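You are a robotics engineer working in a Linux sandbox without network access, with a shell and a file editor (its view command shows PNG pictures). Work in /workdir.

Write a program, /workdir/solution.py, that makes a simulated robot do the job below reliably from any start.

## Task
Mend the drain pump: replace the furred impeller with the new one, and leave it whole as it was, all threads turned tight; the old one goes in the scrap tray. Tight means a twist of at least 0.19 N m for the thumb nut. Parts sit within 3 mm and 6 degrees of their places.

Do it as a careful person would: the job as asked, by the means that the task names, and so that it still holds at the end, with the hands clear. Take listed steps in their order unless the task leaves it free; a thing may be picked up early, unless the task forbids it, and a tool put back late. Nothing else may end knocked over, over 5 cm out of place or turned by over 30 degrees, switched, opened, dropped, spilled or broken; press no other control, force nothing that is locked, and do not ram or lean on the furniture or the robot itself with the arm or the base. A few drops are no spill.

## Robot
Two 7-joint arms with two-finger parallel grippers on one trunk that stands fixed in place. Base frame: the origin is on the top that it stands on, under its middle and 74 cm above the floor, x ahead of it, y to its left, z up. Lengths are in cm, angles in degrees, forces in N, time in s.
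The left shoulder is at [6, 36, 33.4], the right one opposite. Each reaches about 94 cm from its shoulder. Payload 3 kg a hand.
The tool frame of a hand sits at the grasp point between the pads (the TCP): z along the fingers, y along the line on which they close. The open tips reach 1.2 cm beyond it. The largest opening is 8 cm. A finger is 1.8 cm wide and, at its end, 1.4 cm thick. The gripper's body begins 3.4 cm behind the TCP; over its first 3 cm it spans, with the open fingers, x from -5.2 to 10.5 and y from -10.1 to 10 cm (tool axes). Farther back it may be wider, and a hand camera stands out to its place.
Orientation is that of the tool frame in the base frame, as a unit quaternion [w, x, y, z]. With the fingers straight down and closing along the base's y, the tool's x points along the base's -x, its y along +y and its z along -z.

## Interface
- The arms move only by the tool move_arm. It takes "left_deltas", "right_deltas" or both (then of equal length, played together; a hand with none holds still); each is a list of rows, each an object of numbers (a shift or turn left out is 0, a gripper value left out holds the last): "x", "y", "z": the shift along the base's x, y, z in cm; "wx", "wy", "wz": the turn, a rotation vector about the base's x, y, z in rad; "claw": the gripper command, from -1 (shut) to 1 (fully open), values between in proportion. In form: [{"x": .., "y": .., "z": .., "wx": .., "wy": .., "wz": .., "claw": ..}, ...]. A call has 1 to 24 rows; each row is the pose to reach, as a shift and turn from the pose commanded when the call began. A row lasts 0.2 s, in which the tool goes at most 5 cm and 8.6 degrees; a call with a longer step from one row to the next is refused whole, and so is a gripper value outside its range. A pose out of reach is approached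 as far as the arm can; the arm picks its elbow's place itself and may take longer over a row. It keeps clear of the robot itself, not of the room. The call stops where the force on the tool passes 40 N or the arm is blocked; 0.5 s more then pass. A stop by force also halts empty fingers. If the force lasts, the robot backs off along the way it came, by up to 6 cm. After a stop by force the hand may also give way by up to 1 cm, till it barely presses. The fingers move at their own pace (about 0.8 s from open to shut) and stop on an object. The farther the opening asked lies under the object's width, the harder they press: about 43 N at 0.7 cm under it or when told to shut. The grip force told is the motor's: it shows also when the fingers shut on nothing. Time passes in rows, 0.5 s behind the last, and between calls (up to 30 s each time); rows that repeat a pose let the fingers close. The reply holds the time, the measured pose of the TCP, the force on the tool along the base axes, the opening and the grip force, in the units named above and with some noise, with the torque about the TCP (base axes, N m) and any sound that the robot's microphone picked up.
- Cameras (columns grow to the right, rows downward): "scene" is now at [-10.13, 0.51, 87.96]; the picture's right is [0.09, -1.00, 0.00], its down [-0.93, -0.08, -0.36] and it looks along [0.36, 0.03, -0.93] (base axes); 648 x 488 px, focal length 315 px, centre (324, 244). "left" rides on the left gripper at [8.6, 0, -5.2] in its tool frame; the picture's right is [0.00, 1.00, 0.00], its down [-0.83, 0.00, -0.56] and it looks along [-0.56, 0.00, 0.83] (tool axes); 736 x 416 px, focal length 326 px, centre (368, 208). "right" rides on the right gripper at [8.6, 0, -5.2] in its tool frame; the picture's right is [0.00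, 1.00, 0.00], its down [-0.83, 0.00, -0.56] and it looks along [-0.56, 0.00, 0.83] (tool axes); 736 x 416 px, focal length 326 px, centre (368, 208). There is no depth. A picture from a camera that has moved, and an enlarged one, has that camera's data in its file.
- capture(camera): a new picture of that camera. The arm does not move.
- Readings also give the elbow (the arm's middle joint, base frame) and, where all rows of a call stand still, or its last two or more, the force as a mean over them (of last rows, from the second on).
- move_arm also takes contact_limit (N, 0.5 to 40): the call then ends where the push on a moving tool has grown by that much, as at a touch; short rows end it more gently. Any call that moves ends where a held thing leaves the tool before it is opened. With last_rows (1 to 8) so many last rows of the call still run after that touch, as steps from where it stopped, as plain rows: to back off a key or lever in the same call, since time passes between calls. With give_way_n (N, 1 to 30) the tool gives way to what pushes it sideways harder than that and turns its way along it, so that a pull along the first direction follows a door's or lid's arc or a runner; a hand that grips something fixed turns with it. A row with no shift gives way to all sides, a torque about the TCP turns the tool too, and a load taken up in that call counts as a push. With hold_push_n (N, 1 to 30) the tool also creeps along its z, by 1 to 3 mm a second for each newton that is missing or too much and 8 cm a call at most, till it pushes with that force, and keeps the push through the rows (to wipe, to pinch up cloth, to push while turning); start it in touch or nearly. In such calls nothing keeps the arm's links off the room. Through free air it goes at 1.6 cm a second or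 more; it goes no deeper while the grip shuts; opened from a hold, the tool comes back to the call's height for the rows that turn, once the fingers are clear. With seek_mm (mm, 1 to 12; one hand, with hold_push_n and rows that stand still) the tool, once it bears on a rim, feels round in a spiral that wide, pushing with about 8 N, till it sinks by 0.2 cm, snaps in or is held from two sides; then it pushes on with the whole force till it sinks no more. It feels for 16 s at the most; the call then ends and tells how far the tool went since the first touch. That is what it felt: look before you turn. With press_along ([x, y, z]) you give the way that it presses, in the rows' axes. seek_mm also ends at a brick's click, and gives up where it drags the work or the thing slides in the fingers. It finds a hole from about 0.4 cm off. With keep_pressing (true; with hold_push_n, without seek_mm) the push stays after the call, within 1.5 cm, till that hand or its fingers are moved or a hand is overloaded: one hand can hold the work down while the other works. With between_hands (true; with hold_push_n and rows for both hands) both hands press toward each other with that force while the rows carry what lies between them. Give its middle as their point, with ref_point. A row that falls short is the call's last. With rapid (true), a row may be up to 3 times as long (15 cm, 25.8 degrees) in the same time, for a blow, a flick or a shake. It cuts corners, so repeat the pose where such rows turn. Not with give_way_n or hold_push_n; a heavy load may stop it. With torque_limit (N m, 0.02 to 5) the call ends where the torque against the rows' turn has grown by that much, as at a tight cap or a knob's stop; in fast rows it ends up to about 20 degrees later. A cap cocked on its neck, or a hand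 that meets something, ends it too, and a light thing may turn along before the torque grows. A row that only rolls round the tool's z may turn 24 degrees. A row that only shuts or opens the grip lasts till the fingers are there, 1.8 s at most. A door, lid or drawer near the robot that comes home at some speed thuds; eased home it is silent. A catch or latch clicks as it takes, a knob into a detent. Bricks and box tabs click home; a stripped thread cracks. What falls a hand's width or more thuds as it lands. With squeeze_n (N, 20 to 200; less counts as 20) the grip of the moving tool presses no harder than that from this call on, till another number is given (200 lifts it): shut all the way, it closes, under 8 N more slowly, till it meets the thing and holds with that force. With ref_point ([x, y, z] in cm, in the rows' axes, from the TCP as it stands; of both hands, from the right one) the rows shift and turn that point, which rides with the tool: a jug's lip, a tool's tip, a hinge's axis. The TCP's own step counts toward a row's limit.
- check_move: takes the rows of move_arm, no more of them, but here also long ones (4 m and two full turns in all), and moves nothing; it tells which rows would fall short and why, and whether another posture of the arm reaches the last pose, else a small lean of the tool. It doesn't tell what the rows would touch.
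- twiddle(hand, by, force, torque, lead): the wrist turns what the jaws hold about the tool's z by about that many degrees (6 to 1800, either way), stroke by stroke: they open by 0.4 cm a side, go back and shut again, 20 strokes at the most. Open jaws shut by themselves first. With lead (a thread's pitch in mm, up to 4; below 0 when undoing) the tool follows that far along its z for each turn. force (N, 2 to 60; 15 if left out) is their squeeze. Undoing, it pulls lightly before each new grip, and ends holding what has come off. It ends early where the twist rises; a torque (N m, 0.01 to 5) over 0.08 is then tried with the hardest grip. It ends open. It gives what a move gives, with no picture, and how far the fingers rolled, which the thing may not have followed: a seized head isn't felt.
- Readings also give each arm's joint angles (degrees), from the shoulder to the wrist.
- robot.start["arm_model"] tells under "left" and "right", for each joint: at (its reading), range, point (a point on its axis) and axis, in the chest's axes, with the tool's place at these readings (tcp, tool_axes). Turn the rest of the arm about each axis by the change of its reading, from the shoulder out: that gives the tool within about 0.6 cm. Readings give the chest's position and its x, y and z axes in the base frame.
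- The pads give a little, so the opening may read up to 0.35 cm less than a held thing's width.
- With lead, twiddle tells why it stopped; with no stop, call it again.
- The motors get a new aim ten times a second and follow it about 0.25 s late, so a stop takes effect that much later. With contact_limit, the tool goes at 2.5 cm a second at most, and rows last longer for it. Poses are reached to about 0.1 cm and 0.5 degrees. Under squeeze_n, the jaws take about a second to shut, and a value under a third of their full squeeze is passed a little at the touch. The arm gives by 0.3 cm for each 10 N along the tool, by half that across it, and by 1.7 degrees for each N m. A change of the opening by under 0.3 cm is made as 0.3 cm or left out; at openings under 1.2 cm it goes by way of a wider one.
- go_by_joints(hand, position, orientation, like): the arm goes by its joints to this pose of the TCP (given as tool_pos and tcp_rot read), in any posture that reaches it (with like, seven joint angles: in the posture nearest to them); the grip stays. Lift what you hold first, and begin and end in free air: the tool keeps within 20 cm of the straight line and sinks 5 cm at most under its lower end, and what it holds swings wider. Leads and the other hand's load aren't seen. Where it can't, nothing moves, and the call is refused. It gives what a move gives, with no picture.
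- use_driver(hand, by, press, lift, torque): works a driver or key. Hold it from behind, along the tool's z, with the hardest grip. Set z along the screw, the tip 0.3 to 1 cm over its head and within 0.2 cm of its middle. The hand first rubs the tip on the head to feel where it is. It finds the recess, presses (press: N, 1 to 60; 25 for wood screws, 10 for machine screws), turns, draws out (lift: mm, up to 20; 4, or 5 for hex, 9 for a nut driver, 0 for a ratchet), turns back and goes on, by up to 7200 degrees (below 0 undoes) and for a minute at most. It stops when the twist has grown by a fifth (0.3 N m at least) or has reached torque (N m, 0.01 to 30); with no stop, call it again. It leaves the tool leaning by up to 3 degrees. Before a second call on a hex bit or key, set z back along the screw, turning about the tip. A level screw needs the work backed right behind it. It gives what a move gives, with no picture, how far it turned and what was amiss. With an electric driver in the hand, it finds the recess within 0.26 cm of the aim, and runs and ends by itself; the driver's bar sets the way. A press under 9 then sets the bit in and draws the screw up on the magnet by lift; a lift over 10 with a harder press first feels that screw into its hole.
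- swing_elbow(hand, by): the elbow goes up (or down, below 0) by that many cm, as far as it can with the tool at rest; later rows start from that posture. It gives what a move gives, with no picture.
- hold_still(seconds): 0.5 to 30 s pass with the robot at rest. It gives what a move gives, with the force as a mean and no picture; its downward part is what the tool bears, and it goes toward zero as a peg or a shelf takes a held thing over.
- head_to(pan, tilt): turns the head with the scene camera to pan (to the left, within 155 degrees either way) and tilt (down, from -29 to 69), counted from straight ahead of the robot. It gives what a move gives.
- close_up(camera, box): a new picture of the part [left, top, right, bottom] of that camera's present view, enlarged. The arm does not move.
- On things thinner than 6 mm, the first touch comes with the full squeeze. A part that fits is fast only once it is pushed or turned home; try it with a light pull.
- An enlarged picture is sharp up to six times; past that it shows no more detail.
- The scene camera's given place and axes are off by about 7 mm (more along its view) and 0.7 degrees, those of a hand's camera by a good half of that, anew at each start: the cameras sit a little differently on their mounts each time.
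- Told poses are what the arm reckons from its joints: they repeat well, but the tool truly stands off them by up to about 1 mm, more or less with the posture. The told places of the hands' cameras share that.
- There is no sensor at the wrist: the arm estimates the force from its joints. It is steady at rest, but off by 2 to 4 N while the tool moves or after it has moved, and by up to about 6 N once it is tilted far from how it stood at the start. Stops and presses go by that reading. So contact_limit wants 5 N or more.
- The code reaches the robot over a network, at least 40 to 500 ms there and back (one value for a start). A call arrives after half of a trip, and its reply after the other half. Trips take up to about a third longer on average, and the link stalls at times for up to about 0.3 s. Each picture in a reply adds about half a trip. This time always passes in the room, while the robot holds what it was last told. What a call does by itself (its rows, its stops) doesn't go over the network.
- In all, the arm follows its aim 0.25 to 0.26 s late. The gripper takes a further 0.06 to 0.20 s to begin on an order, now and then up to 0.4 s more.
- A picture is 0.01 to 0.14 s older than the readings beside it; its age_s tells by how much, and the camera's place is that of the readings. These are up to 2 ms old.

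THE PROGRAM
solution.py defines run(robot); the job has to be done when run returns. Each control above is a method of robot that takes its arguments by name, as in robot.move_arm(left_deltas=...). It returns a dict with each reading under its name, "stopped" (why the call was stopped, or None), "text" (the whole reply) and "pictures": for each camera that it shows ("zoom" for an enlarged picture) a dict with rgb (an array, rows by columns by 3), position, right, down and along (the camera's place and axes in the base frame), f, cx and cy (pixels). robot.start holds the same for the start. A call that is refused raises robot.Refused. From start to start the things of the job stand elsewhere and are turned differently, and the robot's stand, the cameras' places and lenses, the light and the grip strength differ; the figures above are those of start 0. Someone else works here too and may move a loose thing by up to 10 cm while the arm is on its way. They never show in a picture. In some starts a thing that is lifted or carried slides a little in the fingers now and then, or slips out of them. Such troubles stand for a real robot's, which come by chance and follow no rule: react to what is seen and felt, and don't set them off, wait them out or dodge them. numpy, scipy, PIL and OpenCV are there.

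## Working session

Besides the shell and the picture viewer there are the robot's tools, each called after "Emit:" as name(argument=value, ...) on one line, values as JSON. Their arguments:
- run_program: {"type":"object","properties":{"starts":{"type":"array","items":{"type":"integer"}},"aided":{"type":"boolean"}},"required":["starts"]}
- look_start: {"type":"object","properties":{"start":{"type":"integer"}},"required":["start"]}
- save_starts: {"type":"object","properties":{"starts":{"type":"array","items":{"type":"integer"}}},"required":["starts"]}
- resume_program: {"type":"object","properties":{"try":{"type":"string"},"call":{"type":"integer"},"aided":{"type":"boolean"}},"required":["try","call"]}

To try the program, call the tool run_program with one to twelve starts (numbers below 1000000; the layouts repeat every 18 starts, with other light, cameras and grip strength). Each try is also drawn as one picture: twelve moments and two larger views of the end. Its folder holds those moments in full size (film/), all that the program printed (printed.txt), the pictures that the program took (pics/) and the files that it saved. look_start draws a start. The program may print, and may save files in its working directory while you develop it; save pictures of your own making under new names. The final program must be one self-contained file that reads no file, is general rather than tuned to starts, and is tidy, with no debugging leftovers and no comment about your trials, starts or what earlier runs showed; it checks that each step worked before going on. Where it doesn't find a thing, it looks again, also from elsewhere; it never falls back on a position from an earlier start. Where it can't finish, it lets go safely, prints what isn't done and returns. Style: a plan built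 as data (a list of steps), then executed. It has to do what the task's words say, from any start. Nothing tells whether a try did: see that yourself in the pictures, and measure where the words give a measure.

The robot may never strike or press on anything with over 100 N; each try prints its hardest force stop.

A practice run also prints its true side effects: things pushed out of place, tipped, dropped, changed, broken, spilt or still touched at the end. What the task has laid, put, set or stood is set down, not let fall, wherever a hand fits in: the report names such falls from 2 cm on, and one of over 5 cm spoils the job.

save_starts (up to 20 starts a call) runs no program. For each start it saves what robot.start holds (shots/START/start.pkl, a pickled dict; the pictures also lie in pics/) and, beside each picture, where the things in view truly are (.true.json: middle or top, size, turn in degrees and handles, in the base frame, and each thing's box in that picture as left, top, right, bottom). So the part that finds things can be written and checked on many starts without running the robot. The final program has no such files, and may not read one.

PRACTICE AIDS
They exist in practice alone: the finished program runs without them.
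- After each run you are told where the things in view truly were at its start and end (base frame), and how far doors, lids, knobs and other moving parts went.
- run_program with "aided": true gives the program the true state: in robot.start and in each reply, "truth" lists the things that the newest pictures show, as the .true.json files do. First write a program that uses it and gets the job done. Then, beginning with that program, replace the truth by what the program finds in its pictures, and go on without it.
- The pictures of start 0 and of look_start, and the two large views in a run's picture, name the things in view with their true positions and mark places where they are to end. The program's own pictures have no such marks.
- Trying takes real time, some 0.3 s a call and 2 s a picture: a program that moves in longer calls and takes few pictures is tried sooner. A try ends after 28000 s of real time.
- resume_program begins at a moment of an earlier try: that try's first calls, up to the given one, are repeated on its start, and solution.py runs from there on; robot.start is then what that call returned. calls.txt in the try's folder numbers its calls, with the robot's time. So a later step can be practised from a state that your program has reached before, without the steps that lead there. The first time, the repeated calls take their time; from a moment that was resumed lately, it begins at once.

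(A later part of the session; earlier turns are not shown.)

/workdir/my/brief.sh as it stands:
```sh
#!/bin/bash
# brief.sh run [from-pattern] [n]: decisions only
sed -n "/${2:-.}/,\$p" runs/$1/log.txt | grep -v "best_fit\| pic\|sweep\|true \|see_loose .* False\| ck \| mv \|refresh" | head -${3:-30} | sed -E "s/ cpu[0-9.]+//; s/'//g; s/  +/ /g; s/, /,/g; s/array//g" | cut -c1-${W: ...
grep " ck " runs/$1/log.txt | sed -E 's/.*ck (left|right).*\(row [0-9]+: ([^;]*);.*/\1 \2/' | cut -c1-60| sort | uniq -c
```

```bash
cd /workdir && W=165 my/brief.sh 040_start14 . 60
```

```text
[17 710s] see_fallen pump housing reach15 0.89 (0.93 22.00 2.85 y91.7 l90.7) TRUE [([3.9,20.5,2.5],92.0,90)]
[51 758s] see_fallen pump housing reach3 0.93 (0.93 22.00 2.86 y92.0 l90.6) TRUE [([3.9,20.5,2.5],92.0,90)]
[51 758s] note_lie pump housing (0.93 22.00 2.86 y92.0 l90.6) on None
[51 758s] ==== take_off pump housing
[51 758s] go_over pump housing False
[51 758s] SHOVE pump housing (0.93 22.00 2.86 y92.0 l90.6)
[70 799s] see_fallen pump housing reach15 0.64 (-9.56 19.14 4.37 y122.2 l118.0) TRUE [([5.2,22.1,2.5],133.0,90)]
[82 841s] see_fallen pump housing reach3 0.51 (-8.89 20.32 3.48 y4.1 l85.3) TRUE [([5.2,22.1,2.5],133.0,90)]
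[82 841s] see_fallen pump housing reach15 0.63 (-9.56 19.13 4.40 y-6.7 l117.5) TRUE [([5.2,22.1,2.5],133.0,90)]
[85 875s] see_fallen pump housing reach3 0.63 (-9.55 19.13 4.41 y-7.1 l117.5) TRUE [([5.2,22.1,2.5],133.0,90)]
[337 987s] see_fallen pump housing reach15 0.40 (-24.15 7.47 3.14 y-177.8 l84.3) TRUE [([5.2,22.1,2.5],133.0,90)]
[350 1040s] see_fallen pump housing reach15 0.43 (-11.09 13.63 5.80 y5.6 l180.0) TRUE [([5.2,22.1,2.5],133.0,90)]
[363 1092s] see_fallen pump housing reach15 0.40 (6.45 20.83 5.79 y-11.6 l180.0) TRUE [([5.2,22.1,2.5],133.0,90)]
[376 1143s] see_fallen pump housing reach15 0.20 (28.46 34.86 5.59 y-82.2 l116.1) TRUE [([5.2,22.1,2.5],133.0,90)]
[393 1187s] see_fallen pump housing reach15 0.23 (17.74 66.27 1.69 y110.4 l34.3) TRUE [([5.2,22.1,2.5],133.0,90)]
[418 1318s] see_fallen pump housing reach15 0.35 (-14.66 -10.54 4.17 y1.8 l102.0) TRUE [([5.2,22.1,2.5],133.0,90)]
[430 1363s] see_fallen pump housing reach15 0.48 (-9.88 -24.24 4.04 y-0.9 l101.4) TRUE [([5.2,22.1,2.5],133.0,90)]
[443 1414s] see_fallen pump housing reach15 0.30 (30.05 -1.76 2.85 y176.1 l91.2) TRUE [([5.2,22.1,2.5],133.0,90)]
[456 1466s] see_fallen pump housing reach15 0.31 (35.00 7.77 5.80 y94.2 l180.0) TRUE [([5.2,22.1,2.5],133.0,90)]
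[456 1466s] !!!! TROUBLE the pump housing cant be found
[481 1515s] see_fallen pump housing reach15 0.83 (1.99 21.25 2.88 y134.0 l90.6) TRUE [([5.2,22.1,2.5],133.0,90)]
[499 1559s] see_fallen pump housing reach3 0.84 (2.01 21.31 2.88 y133.2 l89.8) TRUE [([5.2,22.1,2.5],133.0,90)]
[499 1559s] note_lie pump housing (2.01 21.31 2.88 y133.2 l89.8) on None
[499 1559s] ==== take_off pump housing
[499 1559s] go_over pump housing False
[499 1559s] SHOVE pump housing (2.01 21.31 2.88 y133.2 l89.8)
[518 1615s] see_fallen pump housing reach15 0.93 (0.61 20.93 2.85 y112.4 l90.4) TRUE [([3.9,20.5,2.5],112.0,90)]
[531 1660s] see_fallen pump housing reach3 0.93 (0.63 20.91 2.84 y112.8 l90.2) TRUE [([3.9,20.5,2.5],112.0,90)]
[531 1660s] note_lie pump housing (0.63 20.91 2.84 y112.8 l90.2) on None
[531 1660s] go_over pump housing False
[531 1660s] SHOVE pump housing (0.63 20.91 2.84 y112.8 l90.2)
[588 1725s] see_fallen pump housing reach15 0.60 (6.55 21.53 3.99 y155.4 l116.5) TRUE [([9.0,22.8,2.3],-152.0,122)]
[600 1770s] see_fallen pump housing reach3 0.86 (6.89 21.43 4.43 y143.4 l122.1) TRUE [([9.1,22.8,2.2],-152.0,123)]
[600 1770s] note_lie pump housing (6.89 21.43 4.43 y143.4 l122.1) on None
[626 1800s] go_over pump housing (right,2,([ 70.,-28.,-5.]),110)
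[627 1800s] see_loose pump housing True (6.94 21.57 4.37 y142.2 l123.3)
[628 1802s] !!!! TROUBLE the right arm was stopped: out of reach
[630 1806s] ==== take_off pump housing
[631 1806s] go_over pump housing False
[631 1806s] SHOVE pump housing (6.94 21.57 4.37 y142.2 l123.3)
[649 1843s] see_fallen pump housing reach15 0.83 (13.08 22.22 4.52 y-173.3 l127.6) TRUE [([13.7,24.5,2.2],-105.0,128)]
[661 1889s] see_fallen pump housing reach3 0.88 (13.08 22.23 4.51 y-173.5 l127.9) TRUE [([13.7,24.5,2.2],-105.0,128)]
[661 1889s] note_lie pump housing (13.08 22.23 4.51 y-173.5 l127.9) on None
[675 1899s] go_over pump housing (right,2,([116.,-22.,-3.]),110)
[676 1899s] see_loose pump housing True (13.04 22.27 4.48 y-173.8 l128.7)
[686 1920s] check_hold pump housing askew=True (0.91 0.01 -1.55 y116.0 l30.7)
[686 1920s] bring_over pump housing None ((43.00 -22.96 5.15 y170.6 l105.0),([ 89.,-44.,0.]))
[702 1950s] see_fallen pump housing reach15 0.81 (42.56 -24.64 2.80 y172.1 l90.2) TRUE [([44.5,-22.0,2.5],172.0,90)]
[712 1998s] see_fallen pump housing reach3 0.89 (42.57 -24.62 2.87 y172.2 l90.0) TRUE [([44.5,-22.0,2.5],172.0,90)]
[712 1998s] note_lie pump housing (42.57 -24.62 2.87 y172.2 l90.0) on None
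[714 2009s] go_over pump housing (right,0,([82.,60.,-3.]),0)
[715 2009s] see_loose pump housing True (42.55 -24.64 2.89 y172.1 l90.1)
[724 2026s] check_hold pump housing askew=True (2.66 -0.02 4.71 y77.6 l149.9)
[724 2026s] bring_over pump housing None ((40.00 -16.96 -0.00 y-150.0 l0.0),([106.,-30.,0.]))
[739 2054s] see_fallen pump housing reach15 0.99 (40.00 -17.02 0.01 y-150.2 l0.0) TRUE [([41.4,-16.2,2.9],120.0,0)]
[750 2077s] see_fallen pump housing reach3 0.99 (40.00 -17.03 0.00 y-150.2 l0.0) TRUE [([41.4,-16.2,2.9],120.0,0)]
[750 2077s] note_lie pump housing (40.00 -17.03 0.00 y-150.2 l0.0) on None
      3 right joint 3, 7 at its end (1 is at the shoulder)
    321 right the arm would meet the other arm
     44 right the arm would meet the robot's body
```

```bash
cd /workdir && for s in 8 12 20; do echo "-- $s"; W=160 my/brief.sh 039_start$s "DROPPED furred" 14 | sed '/==== look_at/,$d'; done
```

```text
-- 8
[194 385s] DROPPED furred impeller (50.92 33.33 16.59 y5.9 l56.2)
[194 385s] !!!! TROUBLE practice drop
[207 404s] see_fallen furred impeller reach15 0.91 (46.60 36.08 2.59 y178.6 l130.2) TRUE [([47.5,36.0,1.7],41.0,129)]
[217 440s] see_fallen furred impeller reach3 0.86 (46.60 36.06 2.58 y178.9 l130.2) TRUE [([47.5,36.0,1.7],41.0,129)]
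[217 440s] note_lie furred impeller (46.60 36.06 2.58 y178.9 l130.2) on scrap tray
[217 440s] ==== scrap furred impeller
[217 440s] go_over furred impeller False
-- 12
[248 468s] DROPPED furred impeller (19.87 16.02 6.38 y58.4 l0.3)
[248 468s] !!!! TROUBLE practice drop
[260 485s] see_fallen furred impeller reach15 0.88 (20.35 12.75 2.56 y20.3 l129.3) TRUE [([19.7,13.5,1.7],-92.0,129)]
[270 522s] see_fallen furred impeller reach3 0.90 (20.35 12.74 2.57 y20.5 l129.4) TRUE [([19.7,13.5,1.7],-92.0,129)]
[270 522s] note_lie furred impeller (20.35 12.74 2.57 y20.5 l129.4) on scrap tray
[270 522s] ==== scrap furred impeller
[270 522s] go_over furred impeller False
-- 20
[180 451s] DROPPED furred impeller (13.07 -7.02 16.52 y9.7 l54.6)
[180 451s] !!!! TROUBLE practice drop
[192 476s] see_fallen furred impeller reach15 0.95 (14.81 -7.01 2.86 y117.8 l179.2) TRUE [([14.9,-7.1,1.7],28.0,180)]
[202 515s] see_fallen furred impeller reach3 0.85 (14.79 -7.02 2.88 y121.7 l178.8) TRUE [([14.9,-7.1,1.7],28.0,180)]
[202 515s] note_lie furred impeller (14.79 -7.02 2.88 y121.7 l178.8) on scrap tray
[202 515s] ==== scrap furred impeller
[204 524s] go_over furred impeller (left,1,([-163.,-29.,-1.]),95)
[206 529s] go_over furred impeller (left,1,([-163.,-29.,-1.]),95)
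[207 529s] see_loose furred impeller True (14.77 -7.07 2.84 y117.8 l179.1)
[213 544s] bring_over furred impeller scrap tray None
[216 553s] check_hold furred impeller askew=True (0.41 -0.00 0.02 y-101.7 l30.9)
[216 553s] bring_over furred impeller None ((17.14 13.40 1.97 y-103.0 l95.0),([-15.,54.,1.]))
[230 584s] see_fallen furred impeller reach15 0.90 (16.27 13.08 1.98 y93.2 l129.3) TRUE [([15.4,13.3,1.3],-155.0,129)]
[239 617s] see_fallen furred impeller reach3 0.82 (16.27 13.06 1.94 y93.0 l129.5) TRUE [([15.4,13.3,1.3],-155.0,129)]
     54 right joint 1, 2 at its end (1 is at the shoulder)
     42 right the arm would meet the robot's body
```

```bash
cd /workdir && wc -l my/p/*.py && ls runs | tail -5
```

```text
  226 my/p/a_geometry.py
  172 my/p/b_things.py
  204 my/p/c_vision.py
  250 my/p/d_arm.py
  369 my/p/e_bench.py
  504 my/p/f_job.py
 1725 total
039_start24
039_start5
039_start6
039_start8
040_start14
```

```bash
cd /workdir && cat my/p/a_geometry.py my/p/b_things.py
```

```text
"""Mend the drain pump: swap its furred impeller for the new one.

The job is the list PLAN at the end of this file, which run() works through step by step.
Things are found in the hand cameras' pictures, first roughly by their colours and then exactly by
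fitting their shapes to edges. Lengths are in cm, angles in degrees, forces in N; poses are 4 x 4 matrices.
"""
import contextlib
import itertools
import math
import re

import cv2
import numpy as np
from scipy.spatial.transform import Rotation


class Trouble(Exception):
    """Something did not go as it should; the step is then taken up again."""


# ---------------------------------------------------------------- poses

def pose(xyz=(0, 0, 0), turn=None):
    T = np.eye(4)
    T[:3, 3] = xyz
    if turn is not None:
        T[:3, :3] = turn
    return T


def rot(axis, degrees):
    return Rotation.from_euler(axis, degrees, degrees=True).as_matrix()


def upright(x=0.0, y=0.0, z=0.0, yaw=0.0):
    return pose((x, y, z), rot("z", yaw))


def pointing_down(yaw, pitch=0.0, roll=0.0):
    """The tool's turn with the fingers down and the camera looking toward yaw; pitch lifts the camera."""
    return rot("ZXY", (yaw, roll, 180 + pitch))


def nudge(six):
    """A small motion: a shift, and a rotation vector in degrees."""
    return pose(six[:3], Rotation.from_rotvec(six[3:], degrees=True).as_matrix())


def inverse(T):
    return pose(-T[:3, :3].T @ T[:3, 3], T[:3, :3].T)


def apply(T, points):
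    return np.asarray(points, float) @ T[:3, :3].T + T[:3, 3]


def apply_all(poses, points):
    return np.einsum("...ij,mj->...mi", poses[..., :3, :3], points) + poses[..., None, :3, 3]


def raised(T, by):
    return pose((0, 0, by)) @ T


def unit(vectors):
    return vectors / (np.linalg.norm(vectors, axis=-1, keepdims=True) + 1e-12)


def wrapped(degrees, period=360):
    return (degrees + period / 2) % period - period / 2


def yaw_of(T):
    return math.degrees(math.atan2(T[1, 0], T[0, 0]))


def apart(A, B):
    """The distance and the angle between poses."""
    cosine = (np.sum(A[..., :3, :3] * B[..., :3, :3], axis=(-2, -1)) - 1) / 2
    return np.linalg.norm(A[..., :3, 3] - B[..., :3, 3], axis=-1), np.degrees(np.arccos(np.clip(cosine, -1, 1)))


def is_near(A, B, length, angle):
    return np.logical_and(*(found <= most for found, most in zip(apart(A, B), (length, angle))))


def tilt_of(T):
    """How far a pose's z axis is from pointing up."""
    return np.degrees(np.arccos(T[..., 2, 2].clip(-1, 1)))


def circle(radius, z, count, at=(0, 0)):
    a = 2 * math.pi * (np.arange(count) + 0.5) / count
    return np.c_[at[0] + radius * np.cos(a), at[1] + radius * np.sin(a), np.full(count, z)]


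def lattice(xs, ys, zs):
    return np.array(list(itertools.product(xs, ys, zs)), float)


def segment(a, b, gap):
    """Points along a line, with its direction at each."""
    a, b = np.array(a, float), np.array(b, float)
    count = max(1, int(np.linalg.norm(b - a) / gap))
    return a + (np.arange(count)[:, None] + 0.5) / count * (b - a), np.tile(unit(b - a), (count, 1))


# ---------------------------------------------------------------- shapes
# In its own frame a shape tells its edges as seen from an eye, which points it hides from that eye,
# and how far points are from it. A body is a pair: a list of shapes and a pose.

SKIN = 0.03
FAR = 99.0


class Lines:
    """Edges without any bulk."""

    def __init__(self, *ends):
        self.T, self.ends = np.eye(4), ends

    def edges(self, eye, gap):
        return [segment(a, b, gap) for a, b in self.ends]

    def hides(self, eye, points):
        return False

    def distance(self, points):
        return FAR


class Ring(Lines):
    """A round edge without any bulk."""

    def __init__(self, radius, z, at=(0, 0, 0)):
        self.T, self.radius, self.z = pose(at), radius, z

    def edges(self, eye, gap):
        points = circle(self.radius, self.z, max(10, int(2 * math.pi * self.radius / gap)))
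        return [(points, unit(np.cross((0, 0, 1), points)))]


class Rod:
    """A cylinder along z; rims are the heights at which it shows a round edge."""

    def __init__(self, radius, low, high, at=(0, 0, 0), turn=None, rims=(), sides=True):
        self.T, self.radius, self.low, self.high, self.rims, self.sides = pose(at, turn), radius, low, high, rims, sides

    def edges(self, eye, gap):
        found = [edge for z in self.rims for edge in Ring(self.radius, z).edges(eye, gap)]
        away = math.hypot(eye[0], eye[1])
        if self.sides and away > 1.5 * self.radius:
            for sign in (-1, 1):
                a = math.atan2(eye[1], eye[0]) + sign * math.acos(self.radius / away)
                x, y = self.radius * math.cos(a), self.radius * math.sin(a)
                found.append(segment((x, y, self.low), (x, y, self.high), gap))
        return found

    def hides(self, eye, points):
        x, y, z = points.T
        dx, dy, dz = (eye - points).T
        square = dx * dx + dy * dy + 1e-12
        nearest = -(x * dx + y * dy) / square
        root = nearest ** 2 - (x * x + y * y - (self.radius - SKIN) ** 2) / square
        half = np.sqrt(np.maximum(root, 0))
        caps = (np.array([[self.low + SKIN], [self.high - SKIN]]) - z) / (dz + 1e-12)
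        return np.maximum(nearest - half, caps.min(0)).clip(0) < np.minimum(nearest + half, caps.max(0)).clip(None, 1)

    def distance(self, points):
        across = np.hypot(points[..., 0], points[..., 1]) - self.radius
        along = np.maximum(self.low - points[..., 2], points[..., 2] - self.high)
        return np.hypot(across.clip(0), along.clip(0))


class Block:
    """A box; trim is the length of its rounded corners, and a plain box shows no edges."""

    def __init__(self, xs, ys, zs, at=(0, 0, 0), turn=None, trim=0.0, plain=False):
        self.T, self.trim, self.plain = pose(at, turn), trim, plain
        self.span = np.sort(np.array([xs, ys, zs], float), axis=1).T

    def edges(self, eye, gap):
        found = []
        for axis in range(0 if self.plain else 2 if self.trim else 3):
            others = [(axis + 1) % 3, (axis + 2) % 3]
            for corner in itertools.product(*self.span[:, others].T):
                ends = self.span + [[self.trim], [-self.trim]]
                ends[:, others] = corner
                found.append(segment(*ends, gap))
        return found

    def hides(self, eye, points):
        t = ((self.span + [[SKIN], [-SKIN]])[:, None] - points) / (eye - points + 1e-12)
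        return t.min(0).max(1).clip(0) < t.max(0).min(1).clip(None, 1)

    def distance(self, points):
        outside = np.maximum(self.span[0] - points, points - self.span[1]).clip(0)
        return np.sqrt(np.einsum("...i,...i", outside, outside))


def hidden(bodies, eye, points):
    out = np.zeros(len(points), bool)
    for shapes, T in bodies:
        for shape in shapes:
            back = inverse(T @ shape.T)
            out |= shape.hides(apply(back, eye), apply(back, points))
    return out


def distance(bodies, points):
    out = np.full(points.shape[:-1], FAR)
    for shapes, T in bodies:
        for shape in shapes:
            out = np.minimum(out, shape.distance(apply(inverse(T @ shape.T), points)))
    return out


def outline(shapes, T, eye, gap, others=()):
    """The points and directions, in the body's own frame, of those edges that the eye sees."""
    found = [(apply(shape.T, points), along @ shape.T[:3, :3].T)
             for shape in shapes for points, along in shape.edges(apply(inverse(T @ shape.T), eye), gap)]
    points, along = (np.vstack(column) for column in zip(*found))
    seen = ~hidden([(shapes, T), *others], eye, apply(T, points))
    return points[seen], along[seen]


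# ---------------------------------------------------------------- the things of the job

class Thing:
    """Something with a shape and marks (points that do or don't show a colour); it looks the same again when turned
    by its symmetry. Its pose is kept relative to what carries it: the pump, the tray, an arm, or None for the bench."""

    def __init__(self, name, shapes, marks, radius, symmetry=360):
        self.name, self.shapes, self.marks, self.radius, self.symmetry = name, shapes, marks, radius, symmetry
        self.carrier, self.offset, self.lost = None, None, True

    @property
    def T(self):
        return self.offset if self.carrier is None else self.carrier.T @ self.offset

    @property
    def body(self):
        return self.shapes, self.T

    def stand(self, T, carrier=None):
        self.carrier, self.offset = carrier, T if carrier is None else inverse(carrier.T) @ T
        self.lost = False


class Grip:
    """Tool poses that take a part by one feature, the best first; what the jaws then read, and their opening around it."""

    def __init__(self, width, opening, grasps):
        self.width, self.opening, self.grasps = width, opening, np.array(grasps)


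def from_above(height, spins=range(0, 360, 15), pitches=range(-45, 46, 15)):
    """Grasps on a part's axis that keep the finger tips at the same level however the hand is pitched."""
    turns = [pointing_down(spin, pitch) for pitch in sorted(pitches, key=abs) for spin in spins]
    return [pose((0, 0, height - FINGER_TIP[2] + np.abs(turn[2]) @ FINGER_TIP), turn) for turn in turns]


def from_all_sides(*points, spins=range(0, 360, 15)):
    """Grasps that have one of these points between the pads, at their middle or nearer to their ends and edges."""
    turns = [pointing_down(spin, pitch) for pitch in range(0, 360, 15) for spin in spins]
    on_pads = [(x, 0, z) for z in (0, 0.35, 0.7) for x in (0, 0.45, -0.45)]
    return [pose(point - turn @ on_pad, turn) for on_pad in on_pads for point in points for turn in turns]


class Part(Thing):
    """A part of the pump, with its origin under its middle.

    seats: its poses on the pump that are all alike; play: how far it may be off them across and along its axis;
    pull: the most that it may take to lift it there; grips: the usual one, then those for a part that has fallen.
    """

    def __init__(self, name, shapes, marks, radius, symmetry, colour, seats, play, pull, grips):
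        super().__init__(name, shapes, marks, radius, symmetry)
        self.colour, self.seats, self.play, self.pull = colour, np.array(seats), play, pull
        self.grips, self.grip, self.askew = grips, grips[0], False
        self.hull = np.vstack([outline(shapes, np.eye(4), eye, 1.0)[0] for eye in FAR * np.vstack([np.eye(3), -np.eye(3)])])
        self.hull = np.unique(self.hull.round(1), axis=0)

    @property
    def centre(self):
        return apply(self.T, self.hull.mean(0))

    @property
    def level(self):
        """Whether it stands upright on the bench or on what carries it."""
        return tilt_of(self.offset) < 4 and (self.carrier is not None or self.offset[2, 3] < 0.25)


class Nut(Part):
    @property
    def thread_left(self):
        """How far the nut is, on its stud, from being right down."""
        return self.offset[2, 3] - NUT_SEAT

    def tool(self, yaw, T=None):
        return pose(apply(self.T if T is None else T, self.grips[0].grasps[0, :3, 3]), pointing_down(yaw))


STUD_Y, SHAFT_SEAT, HOUSING_SEAT, PLATE_SEAT, NUT_SEAT = 4.6, 7.7, 7.0, 10.7, 11.1
THREAD_PITCH, THREAD_LENGTH = 0.1, 0.6
TRAY_FLOOR = 0.4
FINGER_TIP = (0.9, 0, 1.2)
COIL = [Block((2.5, 5.8), (-2.5, 2.5), (0.6, 5))]


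def make_pump():
    """Its origin is on the bench under the shaft, the outlet points along -x and the studs stand on y."""
    shapes = [Block((-5, 6.03), (-8.52, 8.52), (0, 0.58), trim=0.3),
              Block((-3.37, 3.37), (-5.96, 5.96), (6.3, 7), trim=1.6),
              Block((-5.6, -3.3), (-2.8, 1.2), (6.3, 7), plain=True),
              Block((-3, 5.8), (-2.5, 2.5), (0.6, 5), plain=True),
              Block((-2.5, 2.5), (-4.3, 4.3), (0.6, 6.4), plain=True),
              Ring(0.6, SHAFT_SEAT), Rod(0.3, SHAFT_SEAT, 8.86), Ring(0.18, 9.11)]
    shapes += [Ring(0.39, 0.98, (x, y, 0)) for x in (-3.6, 4.6) for y in (-7.2, 7.2)]
    shapes += [Block((-5, -4), ys, (7, 9.4), plain=True) for ys in ((-2.6, -1.8), (0.2, 1))]
    for at in ((0, STUD_Y, 0), (0, -STUD_Y, 0)):
        shapes += [Rod(0.625, 7, PLATE_SEAT, at), Rod(0.3, PLATE_SEAT, 11.76, at), Ring(0.27, 11.96, at)]
    marks = {"green": lattice((-4.4, -2.2, 0.5, 3, 5.4), (-7.7, 7.7), [0.6]),
             "brass": np.vstack([circle(0.7, 12.5, 5, (0, y)) for y in (-STUD_Y, STUD_Y)]),
             "cream": lattice((-3.6, -4.6, -5.5), [-0.8], [9.3]),
             "not green": np.vstack([lattice((-3, 4), (-9.5, 9.5), [0.3]), lattice((-6, 7), (-7, 7), [0.3])])}
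    return Thing("pump", shapes, marks, 10.5)


def make_nut(name, y):
    shapes = [Rod(1.25, 0.4, 1.4, rims=[0.4, 1.4]), Rod(0.66, 0, 0.4, rims=[0]), Ring(0.45, 0), Ring(0.3, 1.4)]
    marks = {"brass": circle(0.75, 1.3, 12), "not brass": circle(1.9, 0.8, 8)}
    seats = [upright(0, y, NUT_SEAT, yaw) for yaw in range(0, 360, 15)]
    grips = [Grip(2.37, 3.0, from_above(1.5)), Grip(2.37, 3.3, from_all_sides((0, 0, 0.9), (0, 0, 0.55)))]
    return Nut(name, shapes, marks, 1.3, 1, "brass", seats, play=(0.015, 0.3), pull=10, grips=grips)


def make_plate():
    shapes = [Block((-2.2, 2.2), (-6, 6), (0, 0.4), trim=0.05), Ring(1.38, 0.4)]
    shapes += [Ring(0.36, 0.4, (0, y, 0)) for y in (-STUD_Y, STUD_Y)]
    shapes += [Block((1.91 * s, 2.2 * s), (-2.18, 2.18), (0.2, 1.7), trim=0.05) for s in (-1, 1)]
    marks = {"edge": np.vstack([lattice((-2.2, 2.2), (-5.5, -4.5, -3.5, 3.5, 4.5, 5.5), [0.3]),
                                lattice((-1.5, -0.5, 0.5, 1.5), (-6, 6), [0.3]), lattice((-2.05, 2.05), (-1.5, 0, 1.5), [1.7]),
                                lattice([0], (-1.38, 1.38, -STUD_Y, STUD_Y), [0.4])]),
             "not edge": np.vstack([lattice((-1.1, 1.1), (-4.6, 4.6), [0.4]), lattice((-3.4, 3.4), (-5, 5), [0]),
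                                    lattice([0], (-7.2, 7.2), [0])])}
    across = from_all_sides((0, 0, 1.3), (0, -1.8, 1.3), (0, 1.8, 1.3), (0, -4.5, 0.2), (0, 4.5, 0.2), spins=(90, 270))
    by_a_tab = from_all_sides((-2.05, 0, 1.3), (2.05, 0, 1.3), spins=(0, 180))
    grips = [Grip(4.33, 6.5, from_above(1.77, spins=(90, 270))), Grip(4.35, 6.5, across + by_a_tab)]
    return Part("clamp plate", shapes, marks, 6.4, 180, "grey", [upright(z=PLATE_SEAT)], play=(0.12, 0.04), pull=15, grips=grips)


def make_housing():
    shapes = [Rod(2.855, 0, 3.7, rims=[0, 3.7]), Rod(1.3, 3.7, 5.65), Ring(0.974, 5.8),
              Rod(0.955, 2.7, 6, (0, -0.8, 1.61), rot("y", -90), rims=[6])]
    marks = {"cream": np.vstack([circle(2.3, 3.7, 10), lattice((-3.6, -4.3, -5, -5.6), [-0.8], [2])]),
             "not cream": circle(4.2, 2.5, 10)[[0, 1, 2, 3, 7, 8, 9]]}
    grips = [Grip(2.45, 4.2, from_above(5.15)), Grip(2.45, 4.6, from_all_sides((0, 0, 5))),
             Grip(5.6, 8, from_all_sides((0, 0, 1.85)))]
    return Part("pump housing", shapes, marks, 6.2, 360, "cream", [upright(z=HOUSING_SEAT)], play=(0.1, 0.06), pull=15, grips=grips)


def make_impeller(name, colour):
    shapes = [Rod(2, 0, 0.2, rims=[0, 0.2]), Rod(0.75, 0, 1.17, sides=False), Rod(0.75, 1.17, 2.38), Ring(0.65, 2.5)]
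    shapes += [Block((0.7, 1.94), (-0.1, 0.1), (0.1, 1.17), turn=rot("z", 90 + 60 * k)) for k in range(6)]
    marks = {colour: np.vstack([circle(1.45, 0.5, 10), circle(0.35, 2.3, 3)]), "not " + colour: circle(2.7, 0.6, 8)}
    seats = [upright(z=SHAFT_SEAT, yaw=yaw) for yaw in range(0, 360, 60)]
    grips = [Grip(1.39, 3.0, from_above(2.65)), Grip(3.9, 6.0, from_all_sides((0, 0, 0.5))),
             Grip(1.39, 2.6, from_above(2.65, range(0, 360, 5), range(-60, 61, 5)))]
    return Part(name, shapes, marks, 2.0, 60, colour, seats, play=(0.02, 0.3), pull=38, grips=grips)


def make_tray():
    shapes = [Block((-5.6, 5.6), (-4.1, 4.1), (0, TRAY_FLOOR), plain=True)]
    shapes += [Block((-6.4, 6.4), (4.4 * s, 5 * s), (0, 3), plain=True) for s in (-1, 1)]
    shapes += [Block((5.9 * s, 6.5 * s), (-4.9, 4.9), (0, 3), plain=True) for s in (-1, 1)]

    def frame(x, y):
        return np.vstack([lattice((-x, x), (-3, 0, 3), [3]), lattice((-4.5, -1.5, 1.5, 4.5), (-y, y), [3])])
    marks = {"red": np.vstack([frame(5.9, 4.4), lattice((-2, 2), [0], [1])]), "not red": frame(7.2, 5.7)}
    return Thing("scrap tray", shapes, marks, 8.2, 180)


def make_leaflet():
    """A tent of card; its printed face looks along -y."""
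    slope = rot("x", 63.2)
    shapes = [Block((-21, 21), (0, 29.7), (-0.2, 0), (0, -9.65, 0), slope, trim=0.05),
              Block((-21, 21), (-3, 9.65), (0, 13), plain=True), Block((-21, 21), (2, 7), (0, 22), plain=True)]

    def on_face(*places):
        return apply(pose((0, -9.65, 0), slope), [(across, up, 0) for across, up in places])
    marks = {"green": on_face((-17.5, 19.5), (-14, 17.8), (-11.5, 19), (-7.5, 5), (-1, 3), (2, 4.5), (6.3, 10), (6.3, 4),
                              (6.3, 7), (18.3, 10), (18.3, 7), (18.3, 3.7), (9, 11.2), (16, 11.2)),
             "blue": on_face((-4.7, 19.8), (-1.3, 25.2), (12.3, 6.8)),
             "paper": on_face(*itertools.product((-19.8, 20.1), (2, 9, 16, 23, 28.5)), (4, 28), (12, 28), (-10, 1), (10, 1))}
    return Thing("leaflet", shapes, marks, 23.0)
```

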